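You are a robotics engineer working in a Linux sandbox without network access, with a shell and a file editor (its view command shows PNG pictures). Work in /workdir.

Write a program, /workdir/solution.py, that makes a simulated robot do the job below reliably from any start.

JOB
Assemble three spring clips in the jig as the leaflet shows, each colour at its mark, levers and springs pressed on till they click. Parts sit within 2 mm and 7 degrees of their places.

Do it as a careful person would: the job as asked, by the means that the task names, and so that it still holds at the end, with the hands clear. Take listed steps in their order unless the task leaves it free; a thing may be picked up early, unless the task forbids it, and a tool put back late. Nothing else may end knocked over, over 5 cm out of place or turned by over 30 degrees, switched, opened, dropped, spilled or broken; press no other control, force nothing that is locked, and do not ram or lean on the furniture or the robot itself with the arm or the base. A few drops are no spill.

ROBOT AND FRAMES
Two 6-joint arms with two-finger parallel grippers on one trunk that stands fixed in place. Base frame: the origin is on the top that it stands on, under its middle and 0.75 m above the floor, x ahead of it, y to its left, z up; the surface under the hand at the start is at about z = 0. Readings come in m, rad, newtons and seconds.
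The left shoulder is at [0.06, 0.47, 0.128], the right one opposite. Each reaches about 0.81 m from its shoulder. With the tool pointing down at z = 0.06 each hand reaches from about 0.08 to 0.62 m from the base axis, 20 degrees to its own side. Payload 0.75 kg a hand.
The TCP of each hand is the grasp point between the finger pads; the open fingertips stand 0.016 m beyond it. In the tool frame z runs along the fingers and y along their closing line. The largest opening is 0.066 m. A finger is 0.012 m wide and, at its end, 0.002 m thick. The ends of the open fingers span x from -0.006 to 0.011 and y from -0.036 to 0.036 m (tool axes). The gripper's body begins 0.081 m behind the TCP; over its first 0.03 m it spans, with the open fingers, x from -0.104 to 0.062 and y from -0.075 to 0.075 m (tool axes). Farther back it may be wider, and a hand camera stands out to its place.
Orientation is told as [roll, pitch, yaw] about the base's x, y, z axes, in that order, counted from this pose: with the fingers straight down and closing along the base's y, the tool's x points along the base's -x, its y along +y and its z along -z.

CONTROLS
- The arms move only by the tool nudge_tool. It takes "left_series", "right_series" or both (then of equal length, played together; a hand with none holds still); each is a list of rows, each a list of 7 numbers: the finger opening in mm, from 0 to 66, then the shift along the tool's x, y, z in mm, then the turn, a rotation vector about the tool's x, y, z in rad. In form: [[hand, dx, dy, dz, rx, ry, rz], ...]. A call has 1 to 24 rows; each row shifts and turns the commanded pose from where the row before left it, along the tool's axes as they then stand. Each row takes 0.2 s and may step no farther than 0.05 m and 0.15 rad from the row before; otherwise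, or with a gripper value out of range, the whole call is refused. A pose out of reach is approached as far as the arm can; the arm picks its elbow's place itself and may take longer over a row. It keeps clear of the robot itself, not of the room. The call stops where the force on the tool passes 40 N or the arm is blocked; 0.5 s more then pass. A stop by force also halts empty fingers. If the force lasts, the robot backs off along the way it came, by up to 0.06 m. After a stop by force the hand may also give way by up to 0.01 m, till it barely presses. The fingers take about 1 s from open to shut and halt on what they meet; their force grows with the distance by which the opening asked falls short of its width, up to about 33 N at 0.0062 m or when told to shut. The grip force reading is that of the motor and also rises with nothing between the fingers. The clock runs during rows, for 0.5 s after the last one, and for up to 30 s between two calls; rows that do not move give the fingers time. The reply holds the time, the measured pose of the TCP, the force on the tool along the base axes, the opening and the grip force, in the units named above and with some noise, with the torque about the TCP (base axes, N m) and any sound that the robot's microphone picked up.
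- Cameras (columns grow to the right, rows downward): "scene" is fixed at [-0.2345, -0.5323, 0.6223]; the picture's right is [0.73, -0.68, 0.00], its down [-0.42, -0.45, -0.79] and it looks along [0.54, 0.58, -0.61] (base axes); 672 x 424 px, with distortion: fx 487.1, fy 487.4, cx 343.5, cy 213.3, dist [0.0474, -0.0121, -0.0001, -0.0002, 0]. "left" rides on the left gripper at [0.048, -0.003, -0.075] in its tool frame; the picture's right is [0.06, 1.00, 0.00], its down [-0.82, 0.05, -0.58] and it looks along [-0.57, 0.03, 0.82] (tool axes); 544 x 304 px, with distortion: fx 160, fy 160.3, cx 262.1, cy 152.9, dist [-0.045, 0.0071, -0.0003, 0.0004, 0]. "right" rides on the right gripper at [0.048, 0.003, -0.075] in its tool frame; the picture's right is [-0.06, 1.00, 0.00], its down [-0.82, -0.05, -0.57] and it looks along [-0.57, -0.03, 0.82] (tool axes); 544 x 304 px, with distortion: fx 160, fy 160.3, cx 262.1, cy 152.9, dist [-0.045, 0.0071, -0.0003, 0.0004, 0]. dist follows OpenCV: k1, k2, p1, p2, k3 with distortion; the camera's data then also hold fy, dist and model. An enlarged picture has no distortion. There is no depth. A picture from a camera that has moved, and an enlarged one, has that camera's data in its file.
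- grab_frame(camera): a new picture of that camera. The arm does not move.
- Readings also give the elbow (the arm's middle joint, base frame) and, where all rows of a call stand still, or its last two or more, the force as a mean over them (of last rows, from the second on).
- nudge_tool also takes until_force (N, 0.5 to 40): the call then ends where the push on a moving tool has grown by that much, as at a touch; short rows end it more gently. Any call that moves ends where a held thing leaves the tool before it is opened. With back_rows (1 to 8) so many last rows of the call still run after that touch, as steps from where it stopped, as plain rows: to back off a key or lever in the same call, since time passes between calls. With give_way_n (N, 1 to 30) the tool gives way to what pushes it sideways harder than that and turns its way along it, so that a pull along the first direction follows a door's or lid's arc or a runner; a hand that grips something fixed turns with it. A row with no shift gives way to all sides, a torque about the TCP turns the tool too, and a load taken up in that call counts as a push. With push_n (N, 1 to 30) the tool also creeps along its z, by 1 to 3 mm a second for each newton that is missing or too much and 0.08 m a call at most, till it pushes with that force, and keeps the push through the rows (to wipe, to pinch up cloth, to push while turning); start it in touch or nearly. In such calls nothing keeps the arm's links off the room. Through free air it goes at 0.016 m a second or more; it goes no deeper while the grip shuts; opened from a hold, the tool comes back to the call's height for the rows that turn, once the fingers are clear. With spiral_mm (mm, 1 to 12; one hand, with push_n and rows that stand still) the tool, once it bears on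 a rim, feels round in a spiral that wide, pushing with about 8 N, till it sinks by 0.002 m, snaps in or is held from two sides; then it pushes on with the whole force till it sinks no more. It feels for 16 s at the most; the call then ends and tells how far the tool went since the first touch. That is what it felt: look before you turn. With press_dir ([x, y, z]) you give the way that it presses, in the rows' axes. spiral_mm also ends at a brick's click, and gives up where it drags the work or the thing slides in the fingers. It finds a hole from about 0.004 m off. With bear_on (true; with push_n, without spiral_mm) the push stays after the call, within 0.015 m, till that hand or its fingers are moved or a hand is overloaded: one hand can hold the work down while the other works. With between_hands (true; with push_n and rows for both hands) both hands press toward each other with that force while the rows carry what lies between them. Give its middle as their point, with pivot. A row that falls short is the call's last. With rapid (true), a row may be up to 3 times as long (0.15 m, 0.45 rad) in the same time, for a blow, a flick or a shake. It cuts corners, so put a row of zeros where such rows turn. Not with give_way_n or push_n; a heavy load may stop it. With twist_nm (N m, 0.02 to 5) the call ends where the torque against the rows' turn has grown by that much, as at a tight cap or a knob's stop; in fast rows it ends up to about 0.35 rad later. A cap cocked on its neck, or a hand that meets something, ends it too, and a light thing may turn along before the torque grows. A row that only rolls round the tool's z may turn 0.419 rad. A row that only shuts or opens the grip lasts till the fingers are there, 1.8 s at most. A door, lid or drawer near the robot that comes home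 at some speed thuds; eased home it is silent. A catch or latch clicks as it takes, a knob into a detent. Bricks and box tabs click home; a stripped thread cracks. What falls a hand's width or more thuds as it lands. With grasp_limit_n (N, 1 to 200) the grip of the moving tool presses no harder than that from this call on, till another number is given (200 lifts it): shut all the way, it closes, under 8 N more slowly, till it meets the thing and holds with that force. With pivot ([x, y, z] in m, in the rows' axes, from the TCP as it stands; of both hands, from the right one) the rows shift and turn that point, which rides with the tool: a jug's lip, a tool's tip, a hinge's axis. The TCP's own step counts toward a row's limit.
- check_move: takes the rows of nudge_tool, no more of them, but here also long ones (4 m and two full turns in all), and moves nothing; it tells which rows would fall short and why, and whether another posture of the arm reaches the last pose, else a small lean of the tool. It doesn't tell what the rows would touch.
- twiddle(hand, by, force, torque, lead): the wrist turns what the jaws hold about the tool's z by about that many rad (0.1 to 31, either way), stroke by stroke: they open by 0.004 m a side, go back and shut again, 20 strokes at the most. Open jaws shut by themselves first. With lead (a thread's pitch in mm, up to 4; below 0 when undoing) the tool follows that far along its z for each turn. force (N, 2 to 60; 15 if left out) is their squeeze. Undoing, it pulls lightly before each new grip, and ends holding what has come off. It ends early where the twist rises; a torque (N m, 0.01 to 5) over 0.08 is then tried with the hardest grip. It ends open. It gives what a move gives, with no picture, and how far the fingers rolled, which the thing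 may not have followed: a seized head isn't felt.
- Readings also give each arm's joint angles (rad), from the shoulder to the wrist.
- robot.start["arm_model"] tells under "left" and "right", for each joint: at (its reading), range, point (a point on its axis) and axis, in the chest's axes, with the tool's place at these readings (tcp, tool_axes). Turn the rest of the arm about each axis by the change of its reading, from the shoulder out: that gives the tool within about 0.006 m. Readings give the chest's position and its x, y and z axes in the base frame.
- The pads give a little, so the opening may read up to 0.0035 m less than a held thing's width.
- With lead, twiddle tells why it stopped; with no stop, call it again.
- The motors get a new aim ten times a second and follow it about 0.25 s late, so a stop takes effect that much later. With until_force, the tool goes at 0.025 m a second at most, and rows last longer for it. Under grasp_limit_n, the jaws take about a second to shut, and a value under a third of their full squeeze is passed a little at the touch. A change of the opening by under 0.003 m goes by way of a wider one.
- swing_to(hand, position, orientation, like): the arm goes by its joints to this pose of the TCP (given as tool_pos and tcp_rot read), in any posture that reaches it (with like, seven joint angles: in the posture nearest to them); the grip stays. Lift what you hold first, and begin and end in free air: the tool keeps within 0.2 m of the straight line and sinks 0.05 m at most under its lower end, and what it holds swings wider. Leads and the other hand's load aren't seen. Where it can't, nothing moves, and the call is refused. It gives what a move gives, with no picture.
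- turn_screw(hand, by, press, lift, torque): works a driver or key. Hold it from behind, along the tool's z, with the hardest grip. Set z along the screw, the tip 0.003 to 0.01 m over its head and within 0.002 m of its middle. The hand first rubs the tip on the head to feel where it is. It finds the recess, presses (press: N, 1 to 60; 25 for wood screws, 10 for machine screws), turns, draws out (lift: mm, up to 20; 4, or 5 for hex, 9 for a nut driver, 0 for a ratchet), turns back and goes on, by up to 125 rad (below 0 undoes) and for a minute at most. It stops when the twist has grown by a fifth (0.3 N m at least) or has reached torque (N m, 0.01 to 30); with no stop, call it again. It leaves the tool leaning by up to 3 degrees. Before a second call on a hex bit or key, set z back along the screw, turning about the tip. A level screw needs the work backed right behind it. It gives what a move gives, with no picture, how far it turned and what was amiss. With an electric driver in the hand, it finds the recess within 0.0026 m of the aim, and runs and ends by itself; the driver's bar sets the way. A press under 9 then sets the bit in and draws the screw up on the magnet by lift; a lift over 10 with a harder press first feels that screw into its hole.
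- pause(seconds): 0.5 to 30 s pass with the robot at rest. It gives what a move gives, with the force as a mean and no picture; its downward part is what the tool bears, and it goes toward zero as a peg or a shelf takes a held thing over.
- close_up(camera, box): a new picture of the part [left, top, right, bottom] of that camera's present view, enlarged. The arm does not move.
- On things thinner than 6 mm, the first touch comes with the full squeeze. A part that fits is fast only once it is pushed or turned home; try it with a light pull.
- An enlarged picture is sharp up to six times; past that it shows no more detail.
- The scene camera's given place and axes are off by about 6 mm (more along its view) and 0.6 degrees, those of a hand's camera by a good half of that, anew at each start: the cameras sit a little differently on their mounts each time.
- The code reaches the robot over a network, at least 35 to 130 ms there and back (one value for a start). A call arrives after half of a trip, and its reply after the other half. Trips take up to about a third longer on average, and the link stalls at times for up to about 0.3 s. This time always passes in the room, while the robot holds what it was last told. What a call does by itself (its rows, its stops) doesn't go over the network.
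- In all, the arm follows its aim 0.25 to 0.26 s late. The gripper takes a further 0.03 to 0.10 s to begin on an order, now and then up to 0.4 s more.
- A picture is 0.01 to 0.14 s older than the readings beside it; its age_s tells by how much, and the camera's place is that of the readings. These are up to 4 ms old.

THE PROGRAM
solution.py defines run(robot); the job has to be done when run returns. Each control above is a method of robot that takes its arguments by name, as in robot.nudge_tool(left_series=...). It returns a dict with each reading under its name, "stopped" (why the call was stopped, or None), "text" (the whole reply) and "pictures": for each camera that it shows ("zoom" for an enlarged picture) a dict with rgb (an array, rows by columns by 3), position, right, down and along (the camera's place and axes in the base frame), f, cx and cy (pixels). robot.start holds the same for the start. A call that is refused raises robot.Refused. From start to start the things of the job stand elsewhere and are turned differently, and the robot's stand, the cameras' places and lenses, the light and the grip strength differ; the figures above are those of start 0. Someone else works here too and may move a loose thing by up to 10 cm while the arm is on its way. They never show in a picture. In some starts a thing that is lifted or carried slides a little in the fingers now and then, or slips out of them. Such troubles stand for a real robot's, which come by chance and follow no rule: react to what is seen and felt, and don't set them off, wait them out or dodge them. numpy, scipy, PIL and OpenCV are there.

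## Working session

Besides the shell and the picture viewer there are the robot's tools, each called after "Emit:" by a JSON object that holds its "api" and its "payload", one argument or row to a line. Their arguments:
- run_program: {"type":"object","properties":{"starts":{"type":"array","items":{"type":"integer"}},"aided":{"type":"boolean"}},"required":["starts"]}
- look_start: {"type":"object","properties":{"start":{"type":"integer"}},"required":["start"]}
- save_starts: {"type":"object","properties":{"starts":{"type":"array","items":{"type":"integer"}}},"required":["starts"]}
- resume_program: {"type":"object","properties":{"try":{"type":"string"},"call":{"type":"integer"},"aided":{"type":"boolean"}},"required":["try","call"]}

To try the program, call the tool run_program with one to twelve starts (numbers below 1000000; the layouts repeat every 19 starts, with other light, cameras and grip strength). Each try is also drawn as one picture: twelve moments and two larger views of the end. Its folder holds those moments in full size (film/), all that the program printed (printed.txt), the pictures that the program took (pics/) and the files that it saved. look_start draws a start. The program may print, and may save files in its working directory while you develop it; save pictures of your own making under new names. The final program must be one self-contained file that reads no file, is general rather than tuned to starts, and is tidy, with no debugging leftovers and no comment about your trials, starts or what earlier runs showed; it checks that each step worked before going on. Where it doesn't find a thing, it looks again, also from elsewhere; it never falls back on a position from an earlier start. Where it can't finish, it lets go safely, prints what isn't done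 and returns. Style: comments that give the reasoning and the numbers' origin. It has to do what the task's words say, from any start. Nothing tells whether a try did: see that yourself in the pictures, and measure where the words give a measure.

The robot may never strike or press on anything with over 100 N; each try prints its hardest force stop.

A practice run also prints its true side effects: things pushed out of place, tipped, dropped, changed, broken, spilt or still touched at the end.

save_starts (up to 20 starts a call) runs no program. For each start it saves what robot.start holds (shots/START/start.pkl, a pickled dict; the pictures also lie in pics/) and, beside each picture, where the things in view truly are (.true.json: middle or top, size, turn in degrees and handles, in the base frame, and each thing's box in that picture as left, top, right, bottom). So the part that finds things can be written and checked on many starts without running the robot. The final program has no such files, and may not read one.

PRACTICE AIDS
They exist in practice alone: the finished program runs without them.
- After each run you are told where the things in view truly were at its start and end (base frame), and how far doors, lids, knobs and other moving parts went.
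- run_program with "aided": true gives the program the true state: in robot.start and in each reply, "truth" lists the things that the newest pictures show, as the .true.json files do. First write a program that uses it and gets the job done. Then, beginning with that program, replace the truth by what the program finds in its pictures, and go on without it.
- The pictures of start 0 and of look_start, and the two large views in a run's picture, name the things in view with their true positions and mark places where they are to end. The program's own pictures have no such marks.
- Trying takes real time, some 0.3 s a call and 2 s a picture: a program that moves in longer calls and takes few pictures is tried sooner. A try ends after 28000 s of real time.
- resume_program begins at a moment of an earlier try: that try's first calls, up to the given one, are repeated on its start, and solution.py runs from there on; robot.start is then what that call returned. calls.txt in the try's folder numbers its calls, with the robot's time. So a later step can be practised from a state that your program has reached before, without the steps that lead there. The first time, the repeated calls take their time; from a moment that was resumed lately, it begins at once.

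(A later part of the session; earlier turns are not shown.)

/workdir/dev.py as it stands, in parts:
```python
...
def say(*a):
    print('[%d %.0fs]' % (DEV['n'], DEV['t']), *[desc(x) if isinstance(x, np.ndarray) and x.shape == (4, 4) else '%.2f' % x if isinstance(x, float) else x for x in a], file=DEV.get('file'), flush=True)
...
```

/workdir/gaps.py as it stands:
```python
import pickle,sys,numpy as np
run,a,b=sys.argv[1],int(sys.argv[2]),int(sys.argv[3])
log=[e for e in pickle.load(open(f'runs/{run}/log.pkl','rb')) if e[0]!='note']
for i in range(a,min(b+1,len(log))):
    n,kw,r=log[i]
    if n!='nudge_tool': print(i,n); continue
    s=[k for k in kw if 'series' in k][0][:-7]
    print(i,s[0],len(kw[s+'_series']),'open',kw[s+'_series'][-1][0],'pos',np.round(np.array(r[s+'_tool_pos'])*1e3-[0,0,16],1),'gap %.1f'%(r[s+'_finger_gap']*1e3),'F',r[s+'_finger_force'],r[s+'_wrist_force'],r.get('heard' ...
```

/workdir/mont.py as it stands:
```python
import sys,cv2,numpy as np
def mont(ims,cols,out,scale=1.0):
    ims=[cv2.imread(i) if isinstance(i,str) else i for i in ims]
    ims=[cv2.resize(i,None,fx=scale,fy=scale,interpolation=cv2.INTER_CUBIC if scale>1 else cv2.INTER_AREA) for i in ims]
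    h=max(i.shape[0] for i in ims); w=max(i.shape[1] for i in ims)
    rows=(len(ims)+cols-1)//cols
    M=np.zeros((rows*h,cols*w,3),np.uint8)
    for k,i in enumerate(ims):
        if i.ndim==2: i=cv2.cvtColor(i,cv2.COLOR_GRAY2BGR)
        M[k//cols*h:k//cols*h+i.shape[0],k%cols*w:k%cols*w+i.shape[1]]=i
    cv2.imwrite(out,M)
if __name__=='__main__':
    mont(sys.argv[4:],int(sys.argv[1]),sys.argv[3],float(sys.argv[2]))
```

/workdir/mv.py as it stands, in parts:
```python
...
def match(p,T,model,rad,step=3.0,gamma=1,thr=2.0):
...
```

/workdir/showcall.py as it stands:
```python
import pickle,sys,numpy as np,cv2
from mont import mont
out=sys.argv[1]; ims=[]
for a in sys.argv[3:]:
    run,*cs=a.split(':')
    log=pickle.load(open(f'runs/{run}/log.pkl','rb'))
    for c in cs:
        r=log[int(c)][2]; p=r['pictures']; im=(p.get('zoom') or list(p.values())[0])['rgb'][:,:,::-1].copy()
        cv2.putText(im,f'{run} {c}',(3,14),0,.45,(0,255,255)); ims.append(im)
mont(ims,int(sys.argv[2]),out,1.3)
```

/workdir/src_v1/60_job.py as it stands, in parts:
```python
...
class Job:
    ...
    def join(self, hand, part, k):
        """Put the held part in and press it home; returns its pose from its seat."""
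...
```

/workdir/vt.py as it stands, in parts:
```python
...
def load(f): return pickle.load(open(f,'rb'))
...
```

```bash
cd /workdir && awk -F'[][ ]' '$2>=359 && $2<=484' runs/027_start34/say.txt | cut -c1-170 | head -60
```

```text
[359 516s]   fit spring 0.72 (56.66 6.84 -89.18 | 0.3 -0.6 40.5)
[359 516s]   identify 0.72 0.46 [1.512 1.402 1.274]
[359 516s] located spring right (406.72 -99.58 2.70 | 0.0 0.0 40.2)
[360 516s] TEXT ['every row is in reach']
[360 516s] grasp 0 0
[363 526s]   fit spring 0.93 (3.17 -0.39 -32.42 | 0.1 0.1 -1.5)
[365 527s]   fit spring 0.85 (0.80 -0.62 -14.38 | 0.1 0.1 -0.5)
[369 536s]   settle True 4 calls 8s [ 0.1  0.9 -9.4] -> [ 0.29 -0.25 -0.33  1.04  2.    1.87] habit [-1.  0.]
[370 536s]   fit spring 0.84 (1.81 -0.65 -5.63 | -0.1 0.0 0.4)
[371 537s] held (1.29 0.00 -5.62 | 0.0 -0.0 0.0) 11.90
[375 549s]   fit spring 0.89 (2.00 -0.11 -5.62 | -0.1 -0.0 -0.0)
[375 549s]   jig 0.78 (281.73 -47.44 21.11 | -0.3 0.2 -0.0)
[375 549s]   fit lever 0.94 (10.64 1.06 -22.63 | -0.0 -0.2 0.1)
[375 549s] part in seat (-0.15 -1.16 21.94 | -0.1 0.2 -0.1)
[378 557s]   settle True 3 calls 8s [ 0.2  1.4 -9.6] -> [ 1.15 -0.08 -0.13  2.53 -2.6  -0.97] habit [-1. -0.]
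[379 557s]   fit spring 0.84 (2.02 -0.06 -5.62 | -0.1 -0.1 -0.4)
[379 557s]   jig 0.79 (281.99 -47.17 21.30 | 0.0 0.0 0.0)
[379 557s]   fit lever 0.96 (11.45 -0.49 -12.93 | 0.2 -0.2 -0.0)
[379 557s] part in seat (-0.99 0.45 12.24 | -0.2 0.1 -0.4)
[382 563s]   settle True 3 calls 6s [ 1.1 -0.2 -1.9] -> [-0.03  0.12 -0.68  2.05  1.06  0.45] habit [-1. -0.]
[384 564s]   fit spring 0.87 (2.05 -0.02 -5.62 | 0.1 -0.1 -0.3)
[384 564s]   jig 0.74 (281.86 -47.30 21.44 | 0.1 -0.1 0.0)
[384 564s]   fit lever 0.97 (10.54 0.14 -6.48 | 0.6 -0.4 -0.3)
[384 564s] part in seat (-0.06 -0.20 5.82 | -0.5 0.3 0.0)
[388 568s]   jig 0.87 (281.78 -47.28 21.31 | -0.0 0.1 0.0)
[388 568s]   fit spring 0.78 (2.44 -1.89 -34.31 | 1.0 -2.7 -0.2)
[388 568s] spring in seat (0.16 -0.04 1.92 | 0.7 -2.8 0.3) [1.838 1.723 1.591]
[392 576s]   settle True 2 calls 3s [ 0.5 -0.8 -4.1] -> [ 0.33  0.02 -0.74  3.95  1.21 -0.61] habit [-3.  1.]
[395 579s] TEXT ['heard: snap']
[399 582s]   jig 0.82 (281.76 -47.44 21.14 | 0.3 0.1 0.1)
[399 582s]   fit spring 0.87 (-2.10 -1.41 -29.79 | 0.1 1.4 -0.0)
[399 582s] spring in seat (-1.87 0.14 3.59 | -0.2 1.1 0.2) [1.721 1.596 1.476]
[399 582s] TROUBLE the spring is not in its place
[403 586s]   jig 0.80 (281.84 -47.49 21.12 | -0.1 0.1 0.1)
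[403 586s]   fit spring 0.97 (2.44 0.65 -30.23 | -0.1 -2.0 -0.0)
[403 586s] spring in seat (-0.01 -0.08 0.51 | -0.1 -2.0 0.0) [1.653 1.541 1.418]
[403 586s] RESULT spring 1 True (-0.01 -0.08 0.51 | -0.1 -2.0 0.0)
[403 586s] FAILED Can't pickle <class '<run_path>.Trouble'>: import of module '<run_path>' failed
```

```bash
cd /workdir && python3 gaps.py 027_start22 388 412; python3 gaps.py 027_start22 431 446;  python3 gaps.py 027_start22 455 484; grep -E "stops so far" runs/027_start22/say.txt | tail -1
```

```text
388 r 2 open 18.6 pos [268.5 -56.   53.6] gap 18.8 F 0.0 [-1.0, -0.5, -4.2]  
389 r 4 open 50.0 pos [268.5 -55.7  54.9] gap 49.8 F 0.0 [0.6, 0.1, -3.9]  
390 close_up
391 r 5 open 1.0 pos [268.7 -55.3  56.4] gap 0.0 F 23.6 [2.2, 4.1, -1.8]  
392 r 2 open 1.0 pos [270.4 -57.7  38.8] gap 0.0 F 24.1 [-0.3, -1.5, 1.9]  
393 r 2 open 1.0 pos [270.6 -57.8  34.5] gap 0.0 F 23.1 [-1.6, -3.7, 0.5]  
394 r 9 open 1.0 pos [270.9 -58.   35.1] gap 0.0 F 23.8 [2.3, 2.0, -2.7]  
395 r 9 open 1.0 pos [270.6 -58.1  35.6] gap 0.0 F 23.5 [3.0, 5.5, -2.6]  
396 r 2 open 1.0 pos [271.7 -56.9  33.2] gap 0.0 F 24.1 [-0.7, -2.1, 1.8]  
397 r 2 open 1.0 pos [272.  -56.2  32.4] gap 0.0 F 23.1 [-1.5, -1.9, 3.4]  
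398 r 2 open 1.0 pos [272.1 -55.3  32. ] gap 0.0 F 23.7 [-0.1, -0.2, 5.6]  
399 r 2 open 1.0 pos [272.1 -55.3  31.6] gap 0.0 F 23.4 [-0.7, -2.0, 11.3]  
400 r 2 open 1.0 pos [272.2 -55.   31.5] gap 0.0 F 23.2 [-0.3, -0.8, 13.8]  
401 r 2 open 1.0 pos [272.3 -54.9  31.2] gap 0.0 F 23.8 [0.0, -0.6, 18.6]  
402 r 2 open 1.0 pos [272.4 -54.6  31.2] gap 0.0 F 23.5 [-1.3, -2.7, 22.2]  
403 r 1 open 1.0 pos [272.5 -54.5  31.7] gap 0.0 F 23.5 [-0.8, -2.0, 1.5]  
404 r 2 open 1.0 pos [273.6 -52.8  51.8] gap 0.0 F 23.8 [0.4, 0.0, -4.4]  
405 r 5 open 50.0 pos [274.2 -51.6  55.1] gap 49.8 F 0.2 [0.0, -0.4, -2.8]  
406 close_up
407 r 5 open 1.0 pos [274.5 -50.9  56. ] gap 0.0 F 24.3 [2.8, 5.6, -1.1]  
408 r 2 open 1.0 pos [271.4 -57.3  40.3] gap 0.0 F 24.4 [0.4, 0.6, 2.0]  
409 r 2 open 1.0 pos [271.3 -57.4  36.9] gap 0.0 F 24.8 [0.6, 0.5, 2.6]  
410 r 9 open 1.0 pos [271.3 -57.9  36.6] gap 0.0 F 24.1 [-0.5, 0.5, 1.0]  
411 r 9 open 1.0 pos [271.4 -57.7  36.7] gap 0.0 F 24.3 [0.0, 1.8, 0.9]  
412 r 9 open 1.0 pos [271.5 -57.4  36.7] gap 0.0 F 24.4 [-0.2, -1.2, 0.4]  
431 r 2 open 1.0 pos [271.5 -57.   37.2] gap 0.0 F 24.2 [1.7, 2.4, -1.5]  
432 r 2 open 1.0 pos [271.6 -57.1  37.4] gap 0.0 F 24.3 [1.6, 2.3, -1.3]  
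433 r 2 open 1.0 pos [271.6 -57.1  37.4] gap 0.0 F 24.3 [0.8, 2.3, 0.2]  
434 r 2 open 1.0 pos [272.8 -55.3  35.9] gap 0.0 F 24.7 [0.1, 0.6, 2.0]  
435 r 2 open 1.0 pos [273.2 -54.8  34.3] gap 0.0 F 24.2 [0.5, 0.5, 3.9]  
436 r 2 open 1.0 pos [273.1 -54.4  32.8] gap 0.0 F 24.4 [-0.1, -0.1, 3.1]  
437 r 2 open 1.0 pos [273.4 -54.   31.4] gap 0.0 F 24.5 [1.0, 1.3, 7.2]  
438 r 2 open 1.0 pos [273.5 -53.8  30.5] gap 0.0 F 24.0 [1.1, 1.5, 5.6]  
439 r 2 open 1.0 pos [273.7 -53.4  30. ] gap 0.0 F 24.7 [0.6, 0.4, 8.3]  
440 r 2 open 1.0 pos [273.9 -53.2  30. ] gap 0.0 F 24.2 [0.3, 1.6, 14.0]  
441 r 1 open 1.0 pos [274.  -53.   30.5] gap 0.0 F 23.8 [-1.3, -4.0, -1.6]  
442 r 2 open 1.0 pos [274.7 -51.9  50.7] gap 0.0 F 24.1 [-0.3, -0.5, -3.5]  
443 r 5 open 50.0 pos [275.  -51.4  53.1] gap 49.8 F 0.2 [-0.4, 0.9, -3.9]  
444 close_up
445 r 5 open 1.0 pos [275.3 -51.3  54. ] gap 0.0 F 25.7 [2.9, 4.7, -1.3]  
446 r 3 open 1.0 pos [271.4 -57.7  40.3] gap 0.0 F 25.2 [-0.3, -0.9, 2.0]  
455 r 9 open 1.0 pos [271.1 -58.8  37. ] gap 0.0 F 26.1 [-1.4, -2.2, -1.8]  
456 r 9 open 1.0 pos [270.4 -58.7  35.9] gap 0.0 F 25.7 [-2.4, -3.5, 0.8]  
457 r 9 open 1.0 pos [270.4 -59.1  36.3] gap 0.0 F 26.2 [0.7, 2.5, -2.1]  
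458 r 2 open 1.0 pos [271.5 -57.8  34.2] gap 0.0 F 26.1 [-1.1, -0.6, 2.5]  
459 r 2 open 1.0 pos [271.7 -57.6  32.7] gap 0.0 F 25.8 [0.6, 0.3, 3.0]  
460 r 2 open 1.0 pos [271.9 -57.3  32.3] gap 0.0 F 25.1 [0.7, -0.2, 4.6]  
461 r 2 open 1.0 pos [272.1 -56.1  31.5] gap 0.0 F 25.9 [0.8, 1.7, 7.6]  
462 r 2 open 1.0 pos [272.1 -56.   31.3] gap 0.0 F 25.6 [-0.8, -0.2, 13.0]  
463 r 2 open 1.0 pos [272.2 -55.4  31.2] gap 0.0 F 25.6 [-0.8, 1.5, 18.0]  
464 r 2 open 1.0 pos [272.4 -55.   31.2] gap 0.0 F 25.3 [-1.1, -2.1, 16.6]  
465 r 1 open 1.0 pos [272.8 -54.5  31.9] gap 0.0 F 25.7 [-0.9, -0.9, 0.6]  
466 r 2 open 1.0 pos [273.7 -53.   51.4] gap 0.0 F 26.0 [0.2, 1.0, -5.0]  
467 r 5 open 50.0 pos [274.3 -52.5  53.7] gap 50.2 F 0.2 [1.6, 3.1, -2.9]  
468 close_up
469 r 2 open 50.0 pos [275.3 -51.2  68.4] gap 50.2 F 0.1 [0.3, 0.7, -4.5]  
470 r 3 open 50.0 pos [270.4 -58.4  53. ] gap 50.2 F 0.0 [0.2, 0.4, 3.4]  
471 r 2 open 50.0 pos [270.3 -58.6  52.7] gap 50.2 F 0.1 [0.3, -0.5, 4.2]  
472 close_up
473 r 5 open 1.0 pos [270.2 -59.1  50.8] gap 0.0 F 17.3 [-0.7, -2.8, 1.1]  
474 r 2 open 1.0 pos [270.8 -57.6  40.1] gap 0.0 F 17.9 [0.6, 1.2, 2.9]  
475 r 2 open 1.0 pos [270.9 -57.8  37.1] gap 0.0 F 18.0 [0.5, 0.4, 3.4]  
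476 r 9 open 1.0 pos [270.8 -58.1  36.6] gap 0.0 F 17.3 [-1.8, -3.0, 0.6]  
477 r 9 open 1.0 pos [270.8 -58.5  36.1] gap 0.0 F 17.9 [1.0, 1.2, 1.0]  
478 r 2 open 1.0 pos [272.  -57.   33.7] gap 0.0 F 17.9 [0.4, -0.3, 3.5]  
479 r 2 open 1.0 pos [271.9 -57.1  32.5] gap 0.0 F 18.2 [0.4, 1.0, 3.0]  
480 r 2 open 1.0 pos [272.1 -56.6  32. ] gap 0.0 F 17.9 [-0.4, 0.9, 6.2] snap 
481 r 1 open 1.0 pos [271.9 -57.   31.5] gap 0.0 F 18.0 [-0.8, -1.7, -0.7]  
482 r 2 open 1.0 pos [272.3 -56.6  51.4] gap 0.0 F 17.6 [1.7, 2.1, -2.6]  
483 r 5 open 50.0 pos [272.7 -56.   54.1] gap 50.2 F 0.1 [-0.5, -1.0, -3.7]  
484 close_up
```

```bash
cd /workdir && cat > t_fric3.py <<'E'
import pickle,numpy as np
np.set_printoptions(formatter={'float':lambda x:'%5.1f'%x},linewidth=200)
A=pickle.load(open('v/fric.pkl','rb'))
tau=np.array([18,70,12,16,16,16])
allb=[]
for (run,side),rows in A.items():
    if run=='024_start10' : continue
    out=[]
    for j in range(6):
        L=np.array([(l[j]-s[j],m[j]) for i,n,l,m,s,dr,q,J,z,f in rows if n==9 and abs(l).max()<60 and z>5 and q[2]>0.9 and abs(m).max()>0.25])
        if len(L)<8: out.append('   -      '); continue
        b=L[:,0]-L[:,1]*tau[j]/2.3
        out.append('%5.1f (%3.1f)'%(np.median(b),1.48*np.median(abs(b-np.median(b)))/len(b)**.5))
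    print(run[4:].ljust(8),side[0],'%3d'%len(L),'|'.join(out))
# response curve of every joint
for j in range(6):
    L=np.array([(l[j]-s[j],m[j]) for rows in A.values() for i,n,l,m,s,dr,q,J,z,f in rows if n==9 and abs(l).max()<60 and z>5 and q[2]>0.9 and abs(m).max()>0.25])
    e=np.unique(np.percentile(L[:,0],np.linspace(0,100,9)))
    print(j,' '.join('%.1f:%.2f/%.2f'%(L[k,0].mean(),np.median(L[k,1]),L[k,1].std()) for a,b in zip(e,e[1:]) for k in [(L[:,0]>=a)&(L[:,0]<=b)]))
E
python3 t_fric3.py
```

```text
start0   l  28   0.2 (1.0)|  4.0 (3.5)| -1.4 (0.6)| -0.5 (0.8)| -1.3 (1.5)| -3.4 (1.2)
start0   r  35   0.7 (0.5)| -0.5 (1.9)|  1.4 (0.8)| -3.7 (0.6)| -3.0 (1.8)|  0.0 (0.7)
start11  l  97  -1.1 (0.3)|  6.1 (1.7)|  0.1 (0.9)| -1.7 (0.4)| -2.5 (1.1)|  2.3 (0.2)
start11  r  64   0.2 (0.4)|  4.5 (1.7)| -1.1 (0.8)|  0.7 (0.5)|  0.9 (2.0)| -1.7 (0.3)
start12  l   0    -      |   -      |   -      |   -      |   -      |   -      
start12  r   0    -      |   -      |   -      |   -      |   -      |   -      
start4   l  32   1.0 (0.6)|  2.4 (1.8)|  1.3 (0.6)| -2.0 (0.5)| -2.2 (1.3)|  1.8 (1.3)
start4   r  71  -0.2 (0.2)| -0.5 (1.3)|  2.5 (0.5)| -0.6 (0.3)| -3.0 (0.7)| -0.8 (0.3)
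start7   l  25   0.6 (0.4)|  0.6 (4.2)|  1.0 (1.1)| -0.2 (0.9)| -0.7 (4.4)| -1.8 (0.4)
start7   r  19  -1.2 (0.7)|  6.0 (3.2)| -1.5 (0.9)|  3.6 (1.5)|  2.0 (1.5)| -5.3 (1.7)
start8   l  19  -1.0 (0.8)|  1.8 (3.3)| -0.5 (0.9)|  2.5 (1.6)|  4.2 (2.5)| -0.6 (2.1)
start8   r  54   0.0 (0.4)|  5.8 (2.6)| -1.0 (0.6)|  1.1 (0.6)|  2.0 (1.5)| -1.3 (0.5)
start9   l  17  -1.8 (0.9)|  7.3 (3.5)|  0.6 (1.4)|  3.9 (1.4)|  0.3 (3.4)| -3.0 (1.6)
start9   r  27   0.7 (1.1)| -0.2 (4.3)|  1.5 (1.3)| -0.2 (1.5)| -3.0 (1.9)| -1.7 (2.0)
start10  l  23  -0.2 (0.3)| -3.4 (2.5)|  3.3 (1.2)| -0.7 (0.5)| -4.7 (1.8)|  1.5 (0.4)
start10  r  29  -0.1 (0.5)|  9.6 (3.7)| -0.6 (1.1)|  1.3 (0.8)| -0.0 (1.6)|  0.6 (0.5)
start12  l  32   0.9 (0.4)|  0.3 (3.0)|  1.0 (1.3)| -2.8 (0.6)| -1.7 (1.3)|  0.2 (0.6)
start12  r  32  -0.9 (0.7)|  8.8 (4.9)| -1.5 (1.0)| -1.1 (1.1)|  2.1 (1.6)|  1.5 (0.7)
start16  l  17   0.5 (0.6)|  1.5 (3.3)|  0.5 (1.3)| -0.9 (0.7)| -2.0 (3.4)| -2.7 (0.9)
start16  r  31  -0.8 (0.4)| 14.0 (2.5)| -0.3 (0.7)|  1.1 (0.7)|  2.2 (1.9)| -1.9 (0.5)
start20  l   5    -      |   -      |   -      |   -      |   -      |   -      
start20  r  32   0.6 (0.2)|  1.5 (1.6)|  1.2 (0.5)| -1.8 (0.7)| -3.3 (2.0)|  1.8 (1.0)
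start21  l   8   0.9 (0.8)| -4.2 (3.4)|  0.7 (1.1)|  3.9 (2.7)|  2.1 (8.0)| -1.7 (1.3)
start21  r  67   0.7 (0.2)|  4.9 (1.8)|  1.1 (0.6)| -1.4 (0.5)|  2.5 (1.1)|  1.5 (0.5)
start22  l  13  -0.2 (0.7)|  2.3 (4.7)|  1.2 (0.9)|  0.9 (0.9)| -1.2 (1.6)|  1.0 (0.7)
start22  r  68   0.9 (0.3)| 11.1 (2.1)| -2.4 (0.7)|  1.7 (0.5)|  4.1 (1.5)| -2.4 (0.3)
start24  l  21  -2.1 (0.7)|  7.5 (3.1)|  0.5 (1.4)|  3.3 (0.6)| -0.3 (1.4)| -2.7 (0.9)
start24  r  24   1.1 (0.6)|  1.8 (5.0)|  1.4 (1.1)| -0.7 (1.0)| -0.7 (1.8)| -1.5 (0.7)
start25  l  16  -1.0 (0.4)| -1.3 (3.3)|  0.5 (1.1)|  1.7 (2.2)| -2.4 (2.7)|  2.0 (0.4)
start25  r  21   1.3 (0.4)|  9.0 (2.1)| -1.7 (1.0)|  1.6 (0.1)|  0.3 (0.7)| -0.5 (0.7)
start32  l  31  -0.2 (0.5)| -2.4 (3.0)|  1.6 (0.9)|  0.3 (0.5)|  0.0 (1.1)| -2.0 (0.4)
start32  r  10  -0.2 (0.3)|-16.8 (4.2)| -3.1 (2.8)| -0.8 (1.5)|  4.3 (1.8)|  4.2 (1.9)
start33  l   3    -      |   -      |   -      |   -      |   -      |   -      
start33  r  90   0.9 (0.2)| -1.6 (1.3)|  1.3 (0.6)| -1.8 (0.2)| -3.0 (0.8)| -0.2 (0.3)
start34  l   8  -2.9 (1.9)| -1.9 (2.8)| -1.9 (3.0)|  0.1 (3.5)| -1.6 (2.2)| -0.2 (0.9)
start34  r  63  -0.1 (0.3)| -1.5 (1.5)|  1.3 (0.7)| -1.4 (0.3)| -2.2 (0.9)|  1.3 (0.3)
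start36  l  29  -1.3 (0.5)|  7.8 (2.8)| -1.4 (1.3)|  3.0 (0.8)|  3.9 (2.7)| -2.9 (1.0)
start36  r  30   0.8 (0.4)| -1.6 (2.9)|  1.0 (1.4)| -2.9 (1.6)| -1.2 (2.2)|  0.6 (1.1)
0 -1.5:-0.19/0.83 -1.3:-0.15/0.65 -1.3:-0.15/0.50 -0.5:-0.08/0.48 0.6:0.07/0.52 1.3:0.09/0.99 1.4:0.15/0.62 1.5:0.17/0.61
1 -19.3:-1.17/0.90 -9.8:-0.64/0.64 0.2:-0.20/0.48 5.9:0.08/0.45 11.3:0.45/0.65 14.5:0.59/0.67 16.5:0.76/1.20 19.2:0.70/1.07
2 -6.3:-1.17/2.66 -3.9:-0.90/1.74 -2.5:-0.63/1.56 -1.4:-0.53/2.47 -0.0:-0.14/1.48 1.4:0.26/1.68 3.0:0.52/1.75 5.2:0.94/2.56
3 -1.9:-0.04/1.34 -1.8:-0.03/1.38 -1.8:-0.04/1.34 -1.3:0.02/1.24 0.2:0.01/1.24 1.6:0.15/1.18 1.8:0.03/1.18 1.9:0.07/1.21
4 -2.2:-0.23/2.62 -1.9:-0.04/2.13 -1.8:0.00/2.16 -1.7:-0.01/2.67 -1.4:-0.00/2.19 0.1:0.12/2.51 1.7:0.11/2.39 2.0:0.11/2.54
5 -2.4:-0.02/1.68 -2.3:-0.05/1.17 -2.2:-0.00/1.15 -1.5:-0.01/1.25 -0.1:0.00/1.61 1.7:0.03/1.57 2.2:0.03/1.15 2.4:0.01/1.89
```

```bash
cd /workdir && cat > t_push.py <<'E'
import pickle,glob,re,sys,numpy as np
for d in sorted(glob.glob(sys.argv[1])):
    log=[e for e in pickle.load(open(d+'/log.pkl','rb')) if e[0]!='note']; seq=[]; last=None; st=None
    for l in open(d+'/say.txt'):
        if 'located' in l: seq=[]
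        m=re.match(r'\[(\d+).*(part|spring) in seat \((.*?)\)',l)
        if m:
            v=[float(x) for x in m[3].replace('|','').split()]
            if m[2]=='part': seq=['rel y%.1f z%.1f a%.1f'%(v[1],v[2],v[5])]
            else:
                dr=''
                if st:
                    P=[1e3*np.array(log[i][2][[k for k in log[i][1] if 'series' in k][0][:-7]+'_tool_pos']) for i in range(st,int(m[1])-3)]
                    dr='{dx%.1f dy%.1f n%d} '%(*(P[-1]-P[0])[:2],len(P)-1)
                seq.append(dr+'z%.1f a%.1f'%(v[2],v[5]))
            st=None
        m=re.match(r'\[(\d+).*settle',l)
        if m and seq and len(seq)>1: st=int(m[1])
        if 'RESULT spring' in l: print(d[5:],l.split()[4],*seq,sep=' | ')
E
python3 t_push.py 'runs/02[347]*'
```

```text
023_start1 | 0 | rel y0.5 z5.4 a-0.4 | z1.1 a0.6 | {dx0.4 dy-1.0 n2} z0.3 a0.2
023_start1 | 2 | rel y0.2 z7.0 a0.2 | z0.9 a0.1 | {dx0.5 dy1.2 n2} z1.4 a-0.0
023_start1 | 1 | rel y1.0 z5.5 a0.5 | z2.3 a0.8 | {dx0.7 dy-1.4 n5} z1.6 a0.2
023_start13 | 0 | rel y0.1 z6.3 a1.3 | z1.1 a-0.3 | {dx0.9 dy-1.4 n3} z0.0 a-0.0
023_start13 | 2 | rel y0.6 z6.9 a-0.0 | z0.9 a-0.6 | {dx0.3 dy-0.2 n2} z0.2 a-0.8
023_start13 | 1 | rel y-0.4 z4.8 a-0.4 | z2.1 a0.1 | {dx0.0 dy0.0 n0} z0.9 a0.5
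023_start18 | 0 | rel y0.8 z4.4 a0.7 | z1.2 a2.0 | {dx0.3 dy-1.0 n2} z0.1 a2.7
023_start18 | 2 | rel y-0.2 z5.6 a0.1 | z1.0 a0.3 | {dx0.2 dy2.3 n4} z-0.2 a0.7
023_start18 | 1 | rel y-0.8 z4.8 a-1.5 | z1.7 a-3.7 | {dx0.0 dy0.5 n3} z0.6 a-2.9
023_start2 | 0 | rel y-0.4 z7.0 a-0.1 | z2.5 a0.5 | {dx-0.3 dy-2.8 n6} z0.3 a0.4
023_start2 | 2 | rel y-0.8 z4.1 a-1.5 | z1.4 a-0.9 | {dx2.1 dy1.6 n4} z0.3 a-0.6
023_start2 | 1 | rel y-0.6 z6.4 a-0.5 | z3.4 a0.5 | {dx2.3 dy3.5 n6} z1.9 a-0.4
023_start3 | 0 | rel y-0.1 z4.5 a-0.4 | z1.1 a-3.0 | {dx0.5 dy-1.0 n2} z0.1 a-3.2
023_start3 | 2 | rel y-0.4 z5.9 a-0.1 | z1.5 a0.7 | {dx1.3 dy2.5 n6} z0.0 a0.5
023_start3 | 1 | rel y0.2 z5.9 a0.6 | z2.4 a-0.3 | {dx0.8 dy1.8 n4} z0.6 a0.8
023_start6 | 0 | rel y-0.5 z6.1 a0.6 | z1.1 a2.3 | {dx0.3 dy0.3 n3} z0.1 a2.2
023_start6 | 2 | rel y-0.3 z5.6 a-0.3 | z1.2 a2.6 | {dx-0.4 dy1.0 n3} z-0.1 a3.7
024_start0 | 0 | rel y-0.0 z6.5 a0.8 | z1.2 a0.7 | {dx0.8 dy-1.6 n2} z0.1 a0.1
024_start0 | 2 | rel y-0.8 z5.3 a-1.0 | z1.3 a0.2 | {dx0.4 dy0.9 n2} z0.1 a-0.1
024_start0 | 1 | rel y-1.0 z4.3 a-0.8 | z3.5 a-2.0 | {dx0.2 dy0.8 n2} z0.5 a-0.7
024_start11 | 0 | rel y-0.7 z4.1 a-0.6 | z1.6 a3.5 | {dx0.0 dy0.7 n1} z1.3 a2.8
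024_start11 | 2 | rel y-0.6 z5.3 a-0.7 | z2.5 a-0.3 | {dx0.8 dy1.5 n2} z0.0 a0.4
024_start11 | 1 | rel y1.6 z5.0 a-1.6 | z1.8 a-1.4 | {dx-0.8 dy0.8 n1} z0.8 a-2.1
024_start4 | 0 | rel y-0.7 z6.5 a-0.7 | z2.4 a1.5 | {dx0.0 dy0.2 n2} z0.4 a1.6
024_start4 | 2 | rel y-0.4 z4.4 a-0.8 | z1.3 a0.7 | {dx-0.1 dy-0.1 n2} z0.8 a0.5
024_start4 | 1 | rel y-0.7 z5.0 a-1.1 | z2.5 a0.6 | {dx-0.3 dy-0.2 n2} z1.3 a0.9
024_start7 | 0 | rel y0.2 z6.3 a0.9 | z0.9 a0.3 | {dx-0.2 dy-1.3 n2} z0.3 a0.5
024_start7 | 2 | rel y-0.4 z5.8 a-0.2 | z1.3 a0.8 | {dx1.0 dy1.4 n2} z-0.4 a1.0
024_start7 | 1 | rel y0.9 z6.3 a0.5 | z1.9 a-2.0 | {dx-0.2 dy-0.4 n1} z0.6 a-2.1
024_start8 | 0 | rel y0.9 z4.0 a1.0 | z1.2 a-1.9 | {dx1.1 dy-1.5 n4} z0.3 a-1.7
024_start8 | 2 | rel y-0.0 z7.0 a-0.2 | z1.1 a-0.2 | {dx1.3 dy1.9 n4} z0.3 a0.3
024_start8 | 1 | rel y-0.2 z4.4 a-0.3 | z1.8 a0.3 | {dx1.5 dy2.8 n6} z2.8 a-0.2
024_start9 | 0 | rel y0.7 z5.8 a0.5 | z1.7 a-0.8 | {dx0.7 dy-0.6 n1} z0.4 a-0.2
024_start9 | 2 | rel y-0.6 z5.0 a-0.5 | z0.5 a-1.7 | {dx0.7 dy1.1 n2} z0.3 a-1.9
024_start9 | 1 | rel y-0.6 z3.8 a-0.1 | z1.3 a0.3 | {dx0.6 dy1.7 n3} z0.7 a0.5
027_start12 | 0 | rel y0.7 z5.0 a0.4 | z1.2 a0.4 | {dx0.2 dy-1.5 n4} z0.3 a0.7
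027_start12 | 2 | rel y-0.6 z6.4 a-0.0 | z2.4 a-1.7 | {dx2.1 dy3.0 n7} z1.5 a-1.1 | {dx0.6 dy1.3 n2} z0.2 a-1.4
027_start12 | 1 | rel y-0.6 z5.9 a0.1 | z1.4 a-0.5 | {dx1.5 dy2.3 n7} z0.7 a-1.3
027_start20 | 0 | rel y1.2 z6.2 a0.9 | z0.9 a0.7 | {dx0.2 dy-0.4 n3} z0.1 a0.7
027_start20 | 2 | rel y-0.6 z6.6 a-0.9 | z1.6 a0.9 | {dx0.5 dy1.2 n4} z0.1 a1.1
027_start20 | 1 | rel y-0.6 z5.9 a-0.8 | z2.1 a0.2 | {dx0.4 dy1.2 n4} z-0.0 a1.2
027_start22 | 0 | rel y0.6 z6.4 a0.3 | z2.2 a0.5 | {dx1.6 dy-1.8 n3} z0.5 a0.5
027_start22 | 2 | rel y-0.2 z4.8 a-0.8 | z1.5 a-0.3 | {dx1.8 dy3.5 n7} z1.2 a3.9 | {dx2.3 dy3.9 n7} z1.5 a-2.8 | {dx2.0 dy4.1 n7} z1.3 a-4.6 | z1.5 a-4.2 | {dx1.3 dy1.9 n3} z0.9 a-4.5
027_start24 | 0 | rel y1.3 z6.9 a-0.3 | z0.7 a-0.5 | {dx0.2 dy-1.2 n3} z0.0 a-0.2
027_start24 | 2 | rel y-0.1 z3.8 a-0.1 | z1.9 a-2.8 | {dx1.1 dy3.3 n7} z1.2 a-2.1 | {dx0.2 dy0.8 n2} z1.9 a-2.6
027_start24 | 1 | rel y-0.6 z5.8 a-0.5 | z2.0 a0.7 | {dx0.6 dy1.8 n4} z0.6 a0.3
027_start32 | 0 | rel y0.3 z5.7 a-0.9 | z1.5 a4.5 | {dx0.7 dy-0.6 n3} z0.3 a5.0
027_start32 | 2 | rel y-0.2 z4.8 a-0.0 | z1.3 a0.1 | {dx0.1 dy0.5 n5} z0.1 a0.1
027_start34 | 0 | rel y-0.6 z4.8 a-0.4 | z2.0 a1.5 | {dx0.0 dy1.3 n3} z0.4 a1.3
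027_start34 | 2 | rel y-0.3 z6.4 a0.2 | z1.5 a0.1 | {dx0.4 dy1.6 n3} z1.7 a-0.4
027_start34 | 1 | rel y-0.2 z5.8 a0.0 | z1.9 a0.3 | {dx0.2 dy0.8 n3} z3.6 a0.2 | z0.5 a0.0
027_start36 | 0 | rel y0.1 z6.2 a-2.4 | z1.8 a0.3 | {dx0.6 dy-1.1 n3} z0.8 a0.9
027_start36 | 2 | rel y-0.4 z6.7 a0.1 | z0.7 a0.1 | {dx0.4 dy1.7 n3} z0.1 a0.2
027_start36 | 1 | rel y0.1 z6.2 a-0.7 | z4.2 a0.4 | {dx1.6 dy3.8 n7} z1.8 a-2.0 | {dx0.9 dy1.7 n5} z0.5 a-1.9
```

```bash
cd /workdir && awk -F'[][ ]' '$2>=240 && $2<=354' runs/027_start25/say.txt | grep -E "identify|located|TROUB|fit lever|RESULT" | cut -c1-150 | head -70; echo; awk -F'[][ ]' '$2>=215 && $2<=385' runs/027_start33/say.txt | grep -E "identify|located|TROUB|RESULT" | cut -c1-150 | head -70
```

```text
[249 379s]   fit lever 0.98 (0.87 -0.03 0.68 | -0.2 -0.4 -0.3)
[256 386s]   fit lever 0.99 (0.20 -0.69 -22.31 | 0.1 -0.3 0.0)
[256 386s] RESULT blue lever 2 True (0.39 0.48 -0.04 | -0.2 -0.4 0.1)
[258 390s]   fit lever 0.91 (4.54 3.16 -79.76 | -0.1 0.3 -26.9)
[258 390s]   identify 0.91 0.63 [1.463 1.427 1.006]
[261 395s]   fit lever 0.28 (-0.55 -1.55 -94.55 | 0.3 0.4 -89.9)
[261 395s]   identify 0.28 0.46 [0.711 0.695 0.371]
[263 396s]   fit lever 0.33 (57.27 -8.09 -93.74 | -0.0 0.4 150.6)
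[263 396s]   identify 0.33 0.52 [1.414 1.097 0.36 ]
[278 418s]   fit lever 0.96 (-2.71 4.92 -78.65 | -0.1 -0.1 -27.1)
[278 418s]   identify 0.96 0.62 [1.461 1.424 1.005]
[280 422s]   fit lever 0.33 (33.09 21.72 -82.22 | 0.4 1.2 -88.4)
[280 422s]   identify 0.33 0.64 [0.778 0.746 0.731]
[296 443s]   fit lever 0.98 (-8.72 4.57 -79.61 | 0.2 -0.0 -27.4)
[296 443s]   identify 0.98 0.61 [1.474 1.426 1.082]
[299 448s]   fit lever 0.31 (6.40 8.11 -98.05 | -0.5 0.3 97.7)
[299 448s]   identify 0.31 0.47 [1.324 0.993 0.329]
[301 450s]   fit lever 0.37 (59.33 1.64 -93.54 | -0.2 0.4 158.3)
[301 450s]   identify 0.37 0.53 [1.471 1.132 0.367]
[303 452s]   fit lever 0.33 (61.43 6.64 -94.62 | 0.6 -1.0 10.6)
[303 452s]   identify 0.33 0.57 [1.568 1.558 1.229]
[303 452s] TROUBLE no yellow lever is to be seen
[307 460s]   fit lever 0.38 (-2.03 -2.54 -23.80 | -19.1 -10.2 1.7)
[313 471s]   fit lever 0.38 (56.48 -1.78 -96.61 | -0.2 0.4 158.6)
[313 471s]   identify 0.38 0.52 [1.398 1.07  0.351]
[315 473s]   fit lever 0.30 (61.93 4.91 -97.31 | 0.4 -0.9 18.4)
[315 473s]   identify 0.30 0.57 [1.497 1.458 1.146]
[317 475s]   fit lever 0.40 (-1.81 6.19 -92.32 | 0.7 -0.2 5.8)
[317 475s]   identify 0.40 0.47 [0.938 0.788 0.479]
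[332 497s]   fit lever 0.98 (-2.61 2.69 -80.14 | -0.1 -0.1 -27.4)
[332 497s]   identify 0.98 0.62 [1.468 1.426 1.022]
[335 502s]   fit lever 0.27 (4.04 5.78 -99.78 | -0.5 0.3 -89.3)
[335 502s]   identify 0.27 0.48 [1.322 0.999 0.333]
[337 503s]   fit lever 0.35 (59.48 4.99 -96.46 | -0.1 0.3 178.4)
[337 503s]   identify 0.35 0.54 [1.474 1.126 0.371]
[352 525s]   fit lever 0.97 (-3.85 4.17 -79.67 | 0.1 0.1 -27.4)
[352 525s]   identify 0.97 0.62 [1.417 1.394 0.975]
[354 529s]   fit lever 0.32 (33.48 22.62 -80.48 | 1.3 -0.5 -91.5)
[354 529s]   identify 0.32 0.63 [0.641 0.612 0.584]
[354 529s] TROUBLE no yellow lever is to be seen

[295 429s] RESULT blue lever 2 True (-0.41 -0.63 -0.54 | 0.5 -0.5 -0.3)
[298 436s]   identify 0.34 0.50 [0.643 0.514 0.261]
[300 438s]   identify 0.42 0.78 [0.72  0.531 0.362]
[315 461s]   identify 0.93 0.60 [1.726 1.683 1.097]
[317 466s]   identify 0.56 0.69 [1.5   1.226 0.355]
[332 486s]   identify 0.28 0.47 [1.423 1.073 0.35 ]
[334 488s]   identify 0.34 0.52 [1.565 1.173 0.372]
[334 488s] TROUBLE no yellow lever is to be seen
[344 505s]   identify 0.36 0.50 [1.64  1.23  0.394]
[346 507s]   identify 0.31 0.57 [1.885 1.731 1.206]
[348 509s]   identify 0.35 0.49 [0.724 0.606 0.376]
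[350 512s]   identify 0.28 0.47 [1.37  1.035 0.341]
[379 553s]   identify 0.99 0.61 [1.699 1.654 0.946]
[379 553s] located yellow lever right (161.31 -191.79 12.95 | 0.0 0.0 9.9)
```

View /workdir/runs/027_start25/film.png

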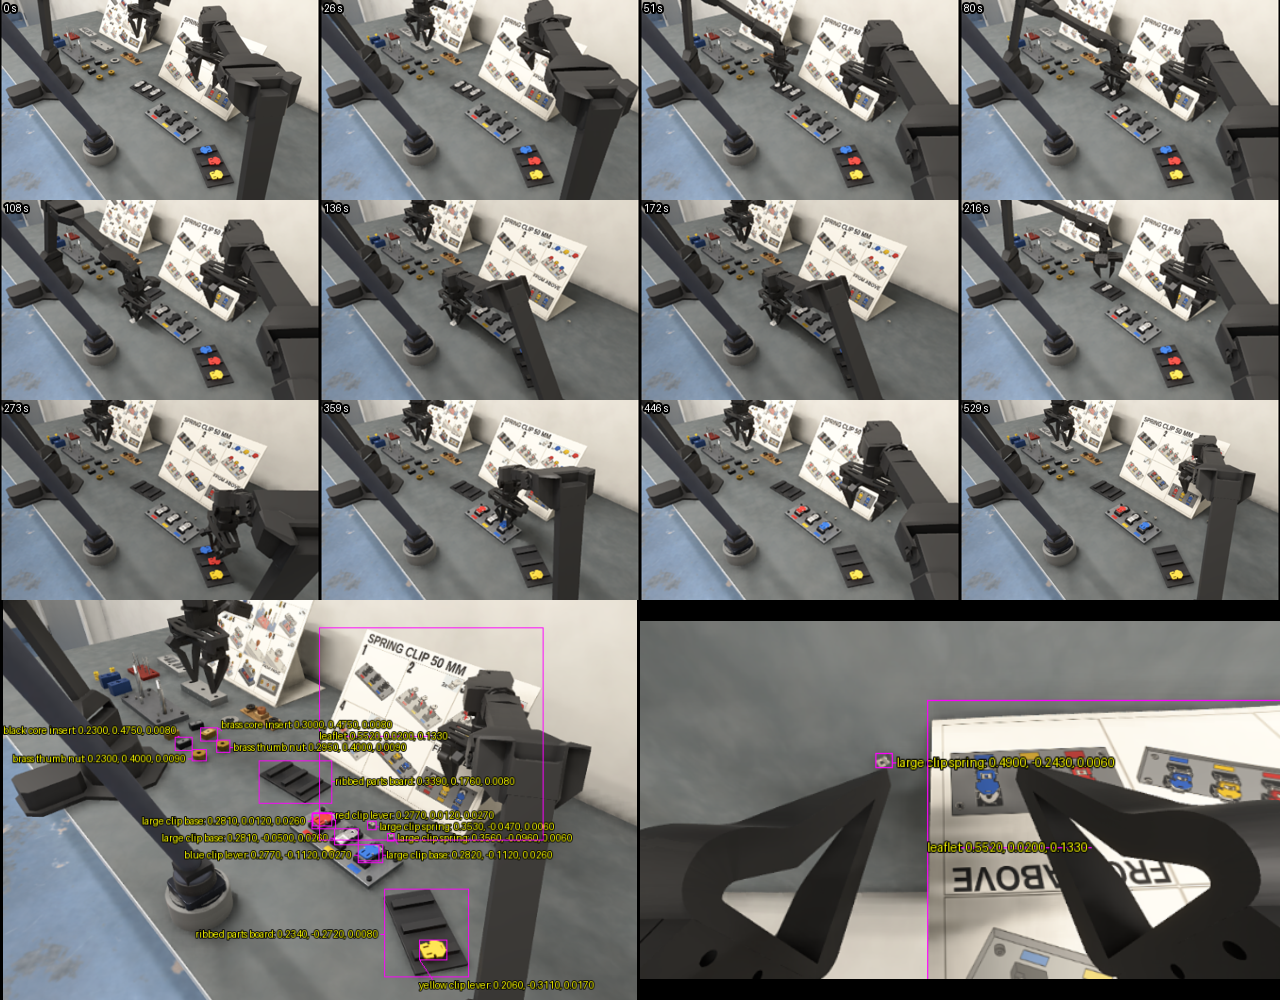

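```bash
cd /workdir && python3 - <<'E'
import json,glob,re,numpy as np,collections
for s in (0,2,6):
    for f in glob.glob(f'shots/{s}/pics/*scene.true.json'):
        for t in json.load(open(f))['things']:
            if 'leaflet' in t['name']: print(t)
S=collections.defaultdict(list)
for d in sorted(glob.glob('runs/02[47]*')):
    prev=None
    for l in open(d+'/say.txt'):
        m=re.search(r'fit (\w+) (\S+)',l)
        if m: prev=m
        m=re.search(r'(identify|in seat).*\[(.*)\]',l)
        if m and prev and float(prev[2])>0.75:
            c=np.array(m[2].split(),float); sat=1-c.min()/c.max()
            k=prev[1] if prev[1]!='lever' else 'blue' if c.argmax()==2 else 'red' if c[1]/c[0]<0.65 else 'yellow'
            S[k,m[1]].append((round(sat,2),round(c.mean(),2)))
for k in sorted(S):
    v=sorted(S[k]); print(k,len(v),'sat',[x[0] for x in v[:4]],[x[0] for x in v[-4:]],'mean',min(x[1] for x in v),max(x[1] for x in v))
E
python3 showcall.py v/a.png 3 027_start33:$(python3 - <<'E'
import pickle
log=pickle.load(open('/workdir/runs/027_start33/log.pkl','rb'))
print(':'.join(str(i) for i,(n,k,r) in enumerate(log[:22]) if n=='close_up' and i>10)+':315')
E
)
```

```text
{'name': 'leaflet', 'centre': [0.537, -0.09, 0.133], 'size': [0.42, 0.193, 0.265], 'yaw': -89.0, 'tilt': 0, 'foot_top_z': [0.0, 0.265], 'box': [364, 53, 620, 267]}
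{'name': 'leaflet', 'centre': [0.58, -0.036, 0.133], 'size': [0.42, 0.193, 0.265], 'yaw': -90.0, 'tilt': 0, 'foot_top_z': [0.0, 0.265], 'box': [217, -1, 433, 119]}
{'name': 'leaflet', 'centre': [0.539, 0.02, 0.133], 'size': [0.42, 0.193, 0.265], 'yaw': -93.0, 'tilt': 0, 'foot_top_z': [0.0, 0.265], 'box': [327, 7, 576, 243]}
('base', 'identify') 67 sat [np.float64(0.01), np.float64(0.01), np.float64(0.02), np.float64(0.02)] [np.float64(0.07), np.float64(0.08), np.float64(0.1), np.float64(0.12)] mean 1.07 1.94
('base', 'in seat') 47 sat [np.float64(0.04), np.float64(0.04), np.float64(0.04), np.float64(0.04)] [np.float64(0.07), np.float64(0.07), np.float64(0.07), np.float64(0.07)] mean 1.18 1.78
('blue', 'identify') 20 sat [np.float64(0.57), np.float64(0.6), np.float64(0.61), np.float64(0.63)] [np.float64(0.69), np.float64(0.7), np.float64(0.7), np.float64(0.7)] mean 0.85 1.26
('blue', 'in seat') 19 sat [np.float64(0.65), np.float64(0.65), np.float64(0.67), np.float64(0.68)] [np.float64(0.72), np.float64(0.72), np.float64(0.72), np.float64(0.73)] mean 0.9 1.23
('red', 'identify') 21 sat [np.float64(0.56), np.float64(0.6), np.float64(0.64), np.float64(0.66)] [np.float64(0.72), np.float64(0.72), np.float64(0.72), np.float64(0.73)] mean 0.78 1.19
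('red', 'in seat') 19 sat [np.float64(0.6), np.float64(0.64), np.float64(0.66), np.float64(0.67)] [np.float64(0.74), np.float64(0.74), np.float64(0.75), np.float64(0.75)] mean 0.84 1.09
('spring', 'identify') 31 sat [np.float64(0.09), np.float64(0.11), np.float64(0.11), np.float64(0.11)] [np.float64(0.17), np.float64(0.18), np.float64(0.18), np.float64(0.19)] mean 1.02 1.65
('spring', 'in seat') 82 sat [np.float64(0.06), np.float64(0.06), np.float64(0.08), np.float64(0.09)] [np.float64(0.17), np.float64(0.17), np.float64(0.17), np.float64(0.17)] mean 1.25 1.76
('yellow', 'identify') 32 sat [np.float64(0.27), np.float64(0.3), np.float64(0.31), np.float64(0.31)] [np.float64(0.76), np.float64(0.76), np.float64(0.77), np.float64(0.78)] mean 1.09 1.66
('yellow', 'in seat') 15 sat [np.float64(0.5), np.float64(0.51), np.float64(0.54), np.float64(0.56)] [np.float64(0.72), np.float64(0.73), np.float64(0.75), np.float64(0.78)] mean 1.18 1.56
```

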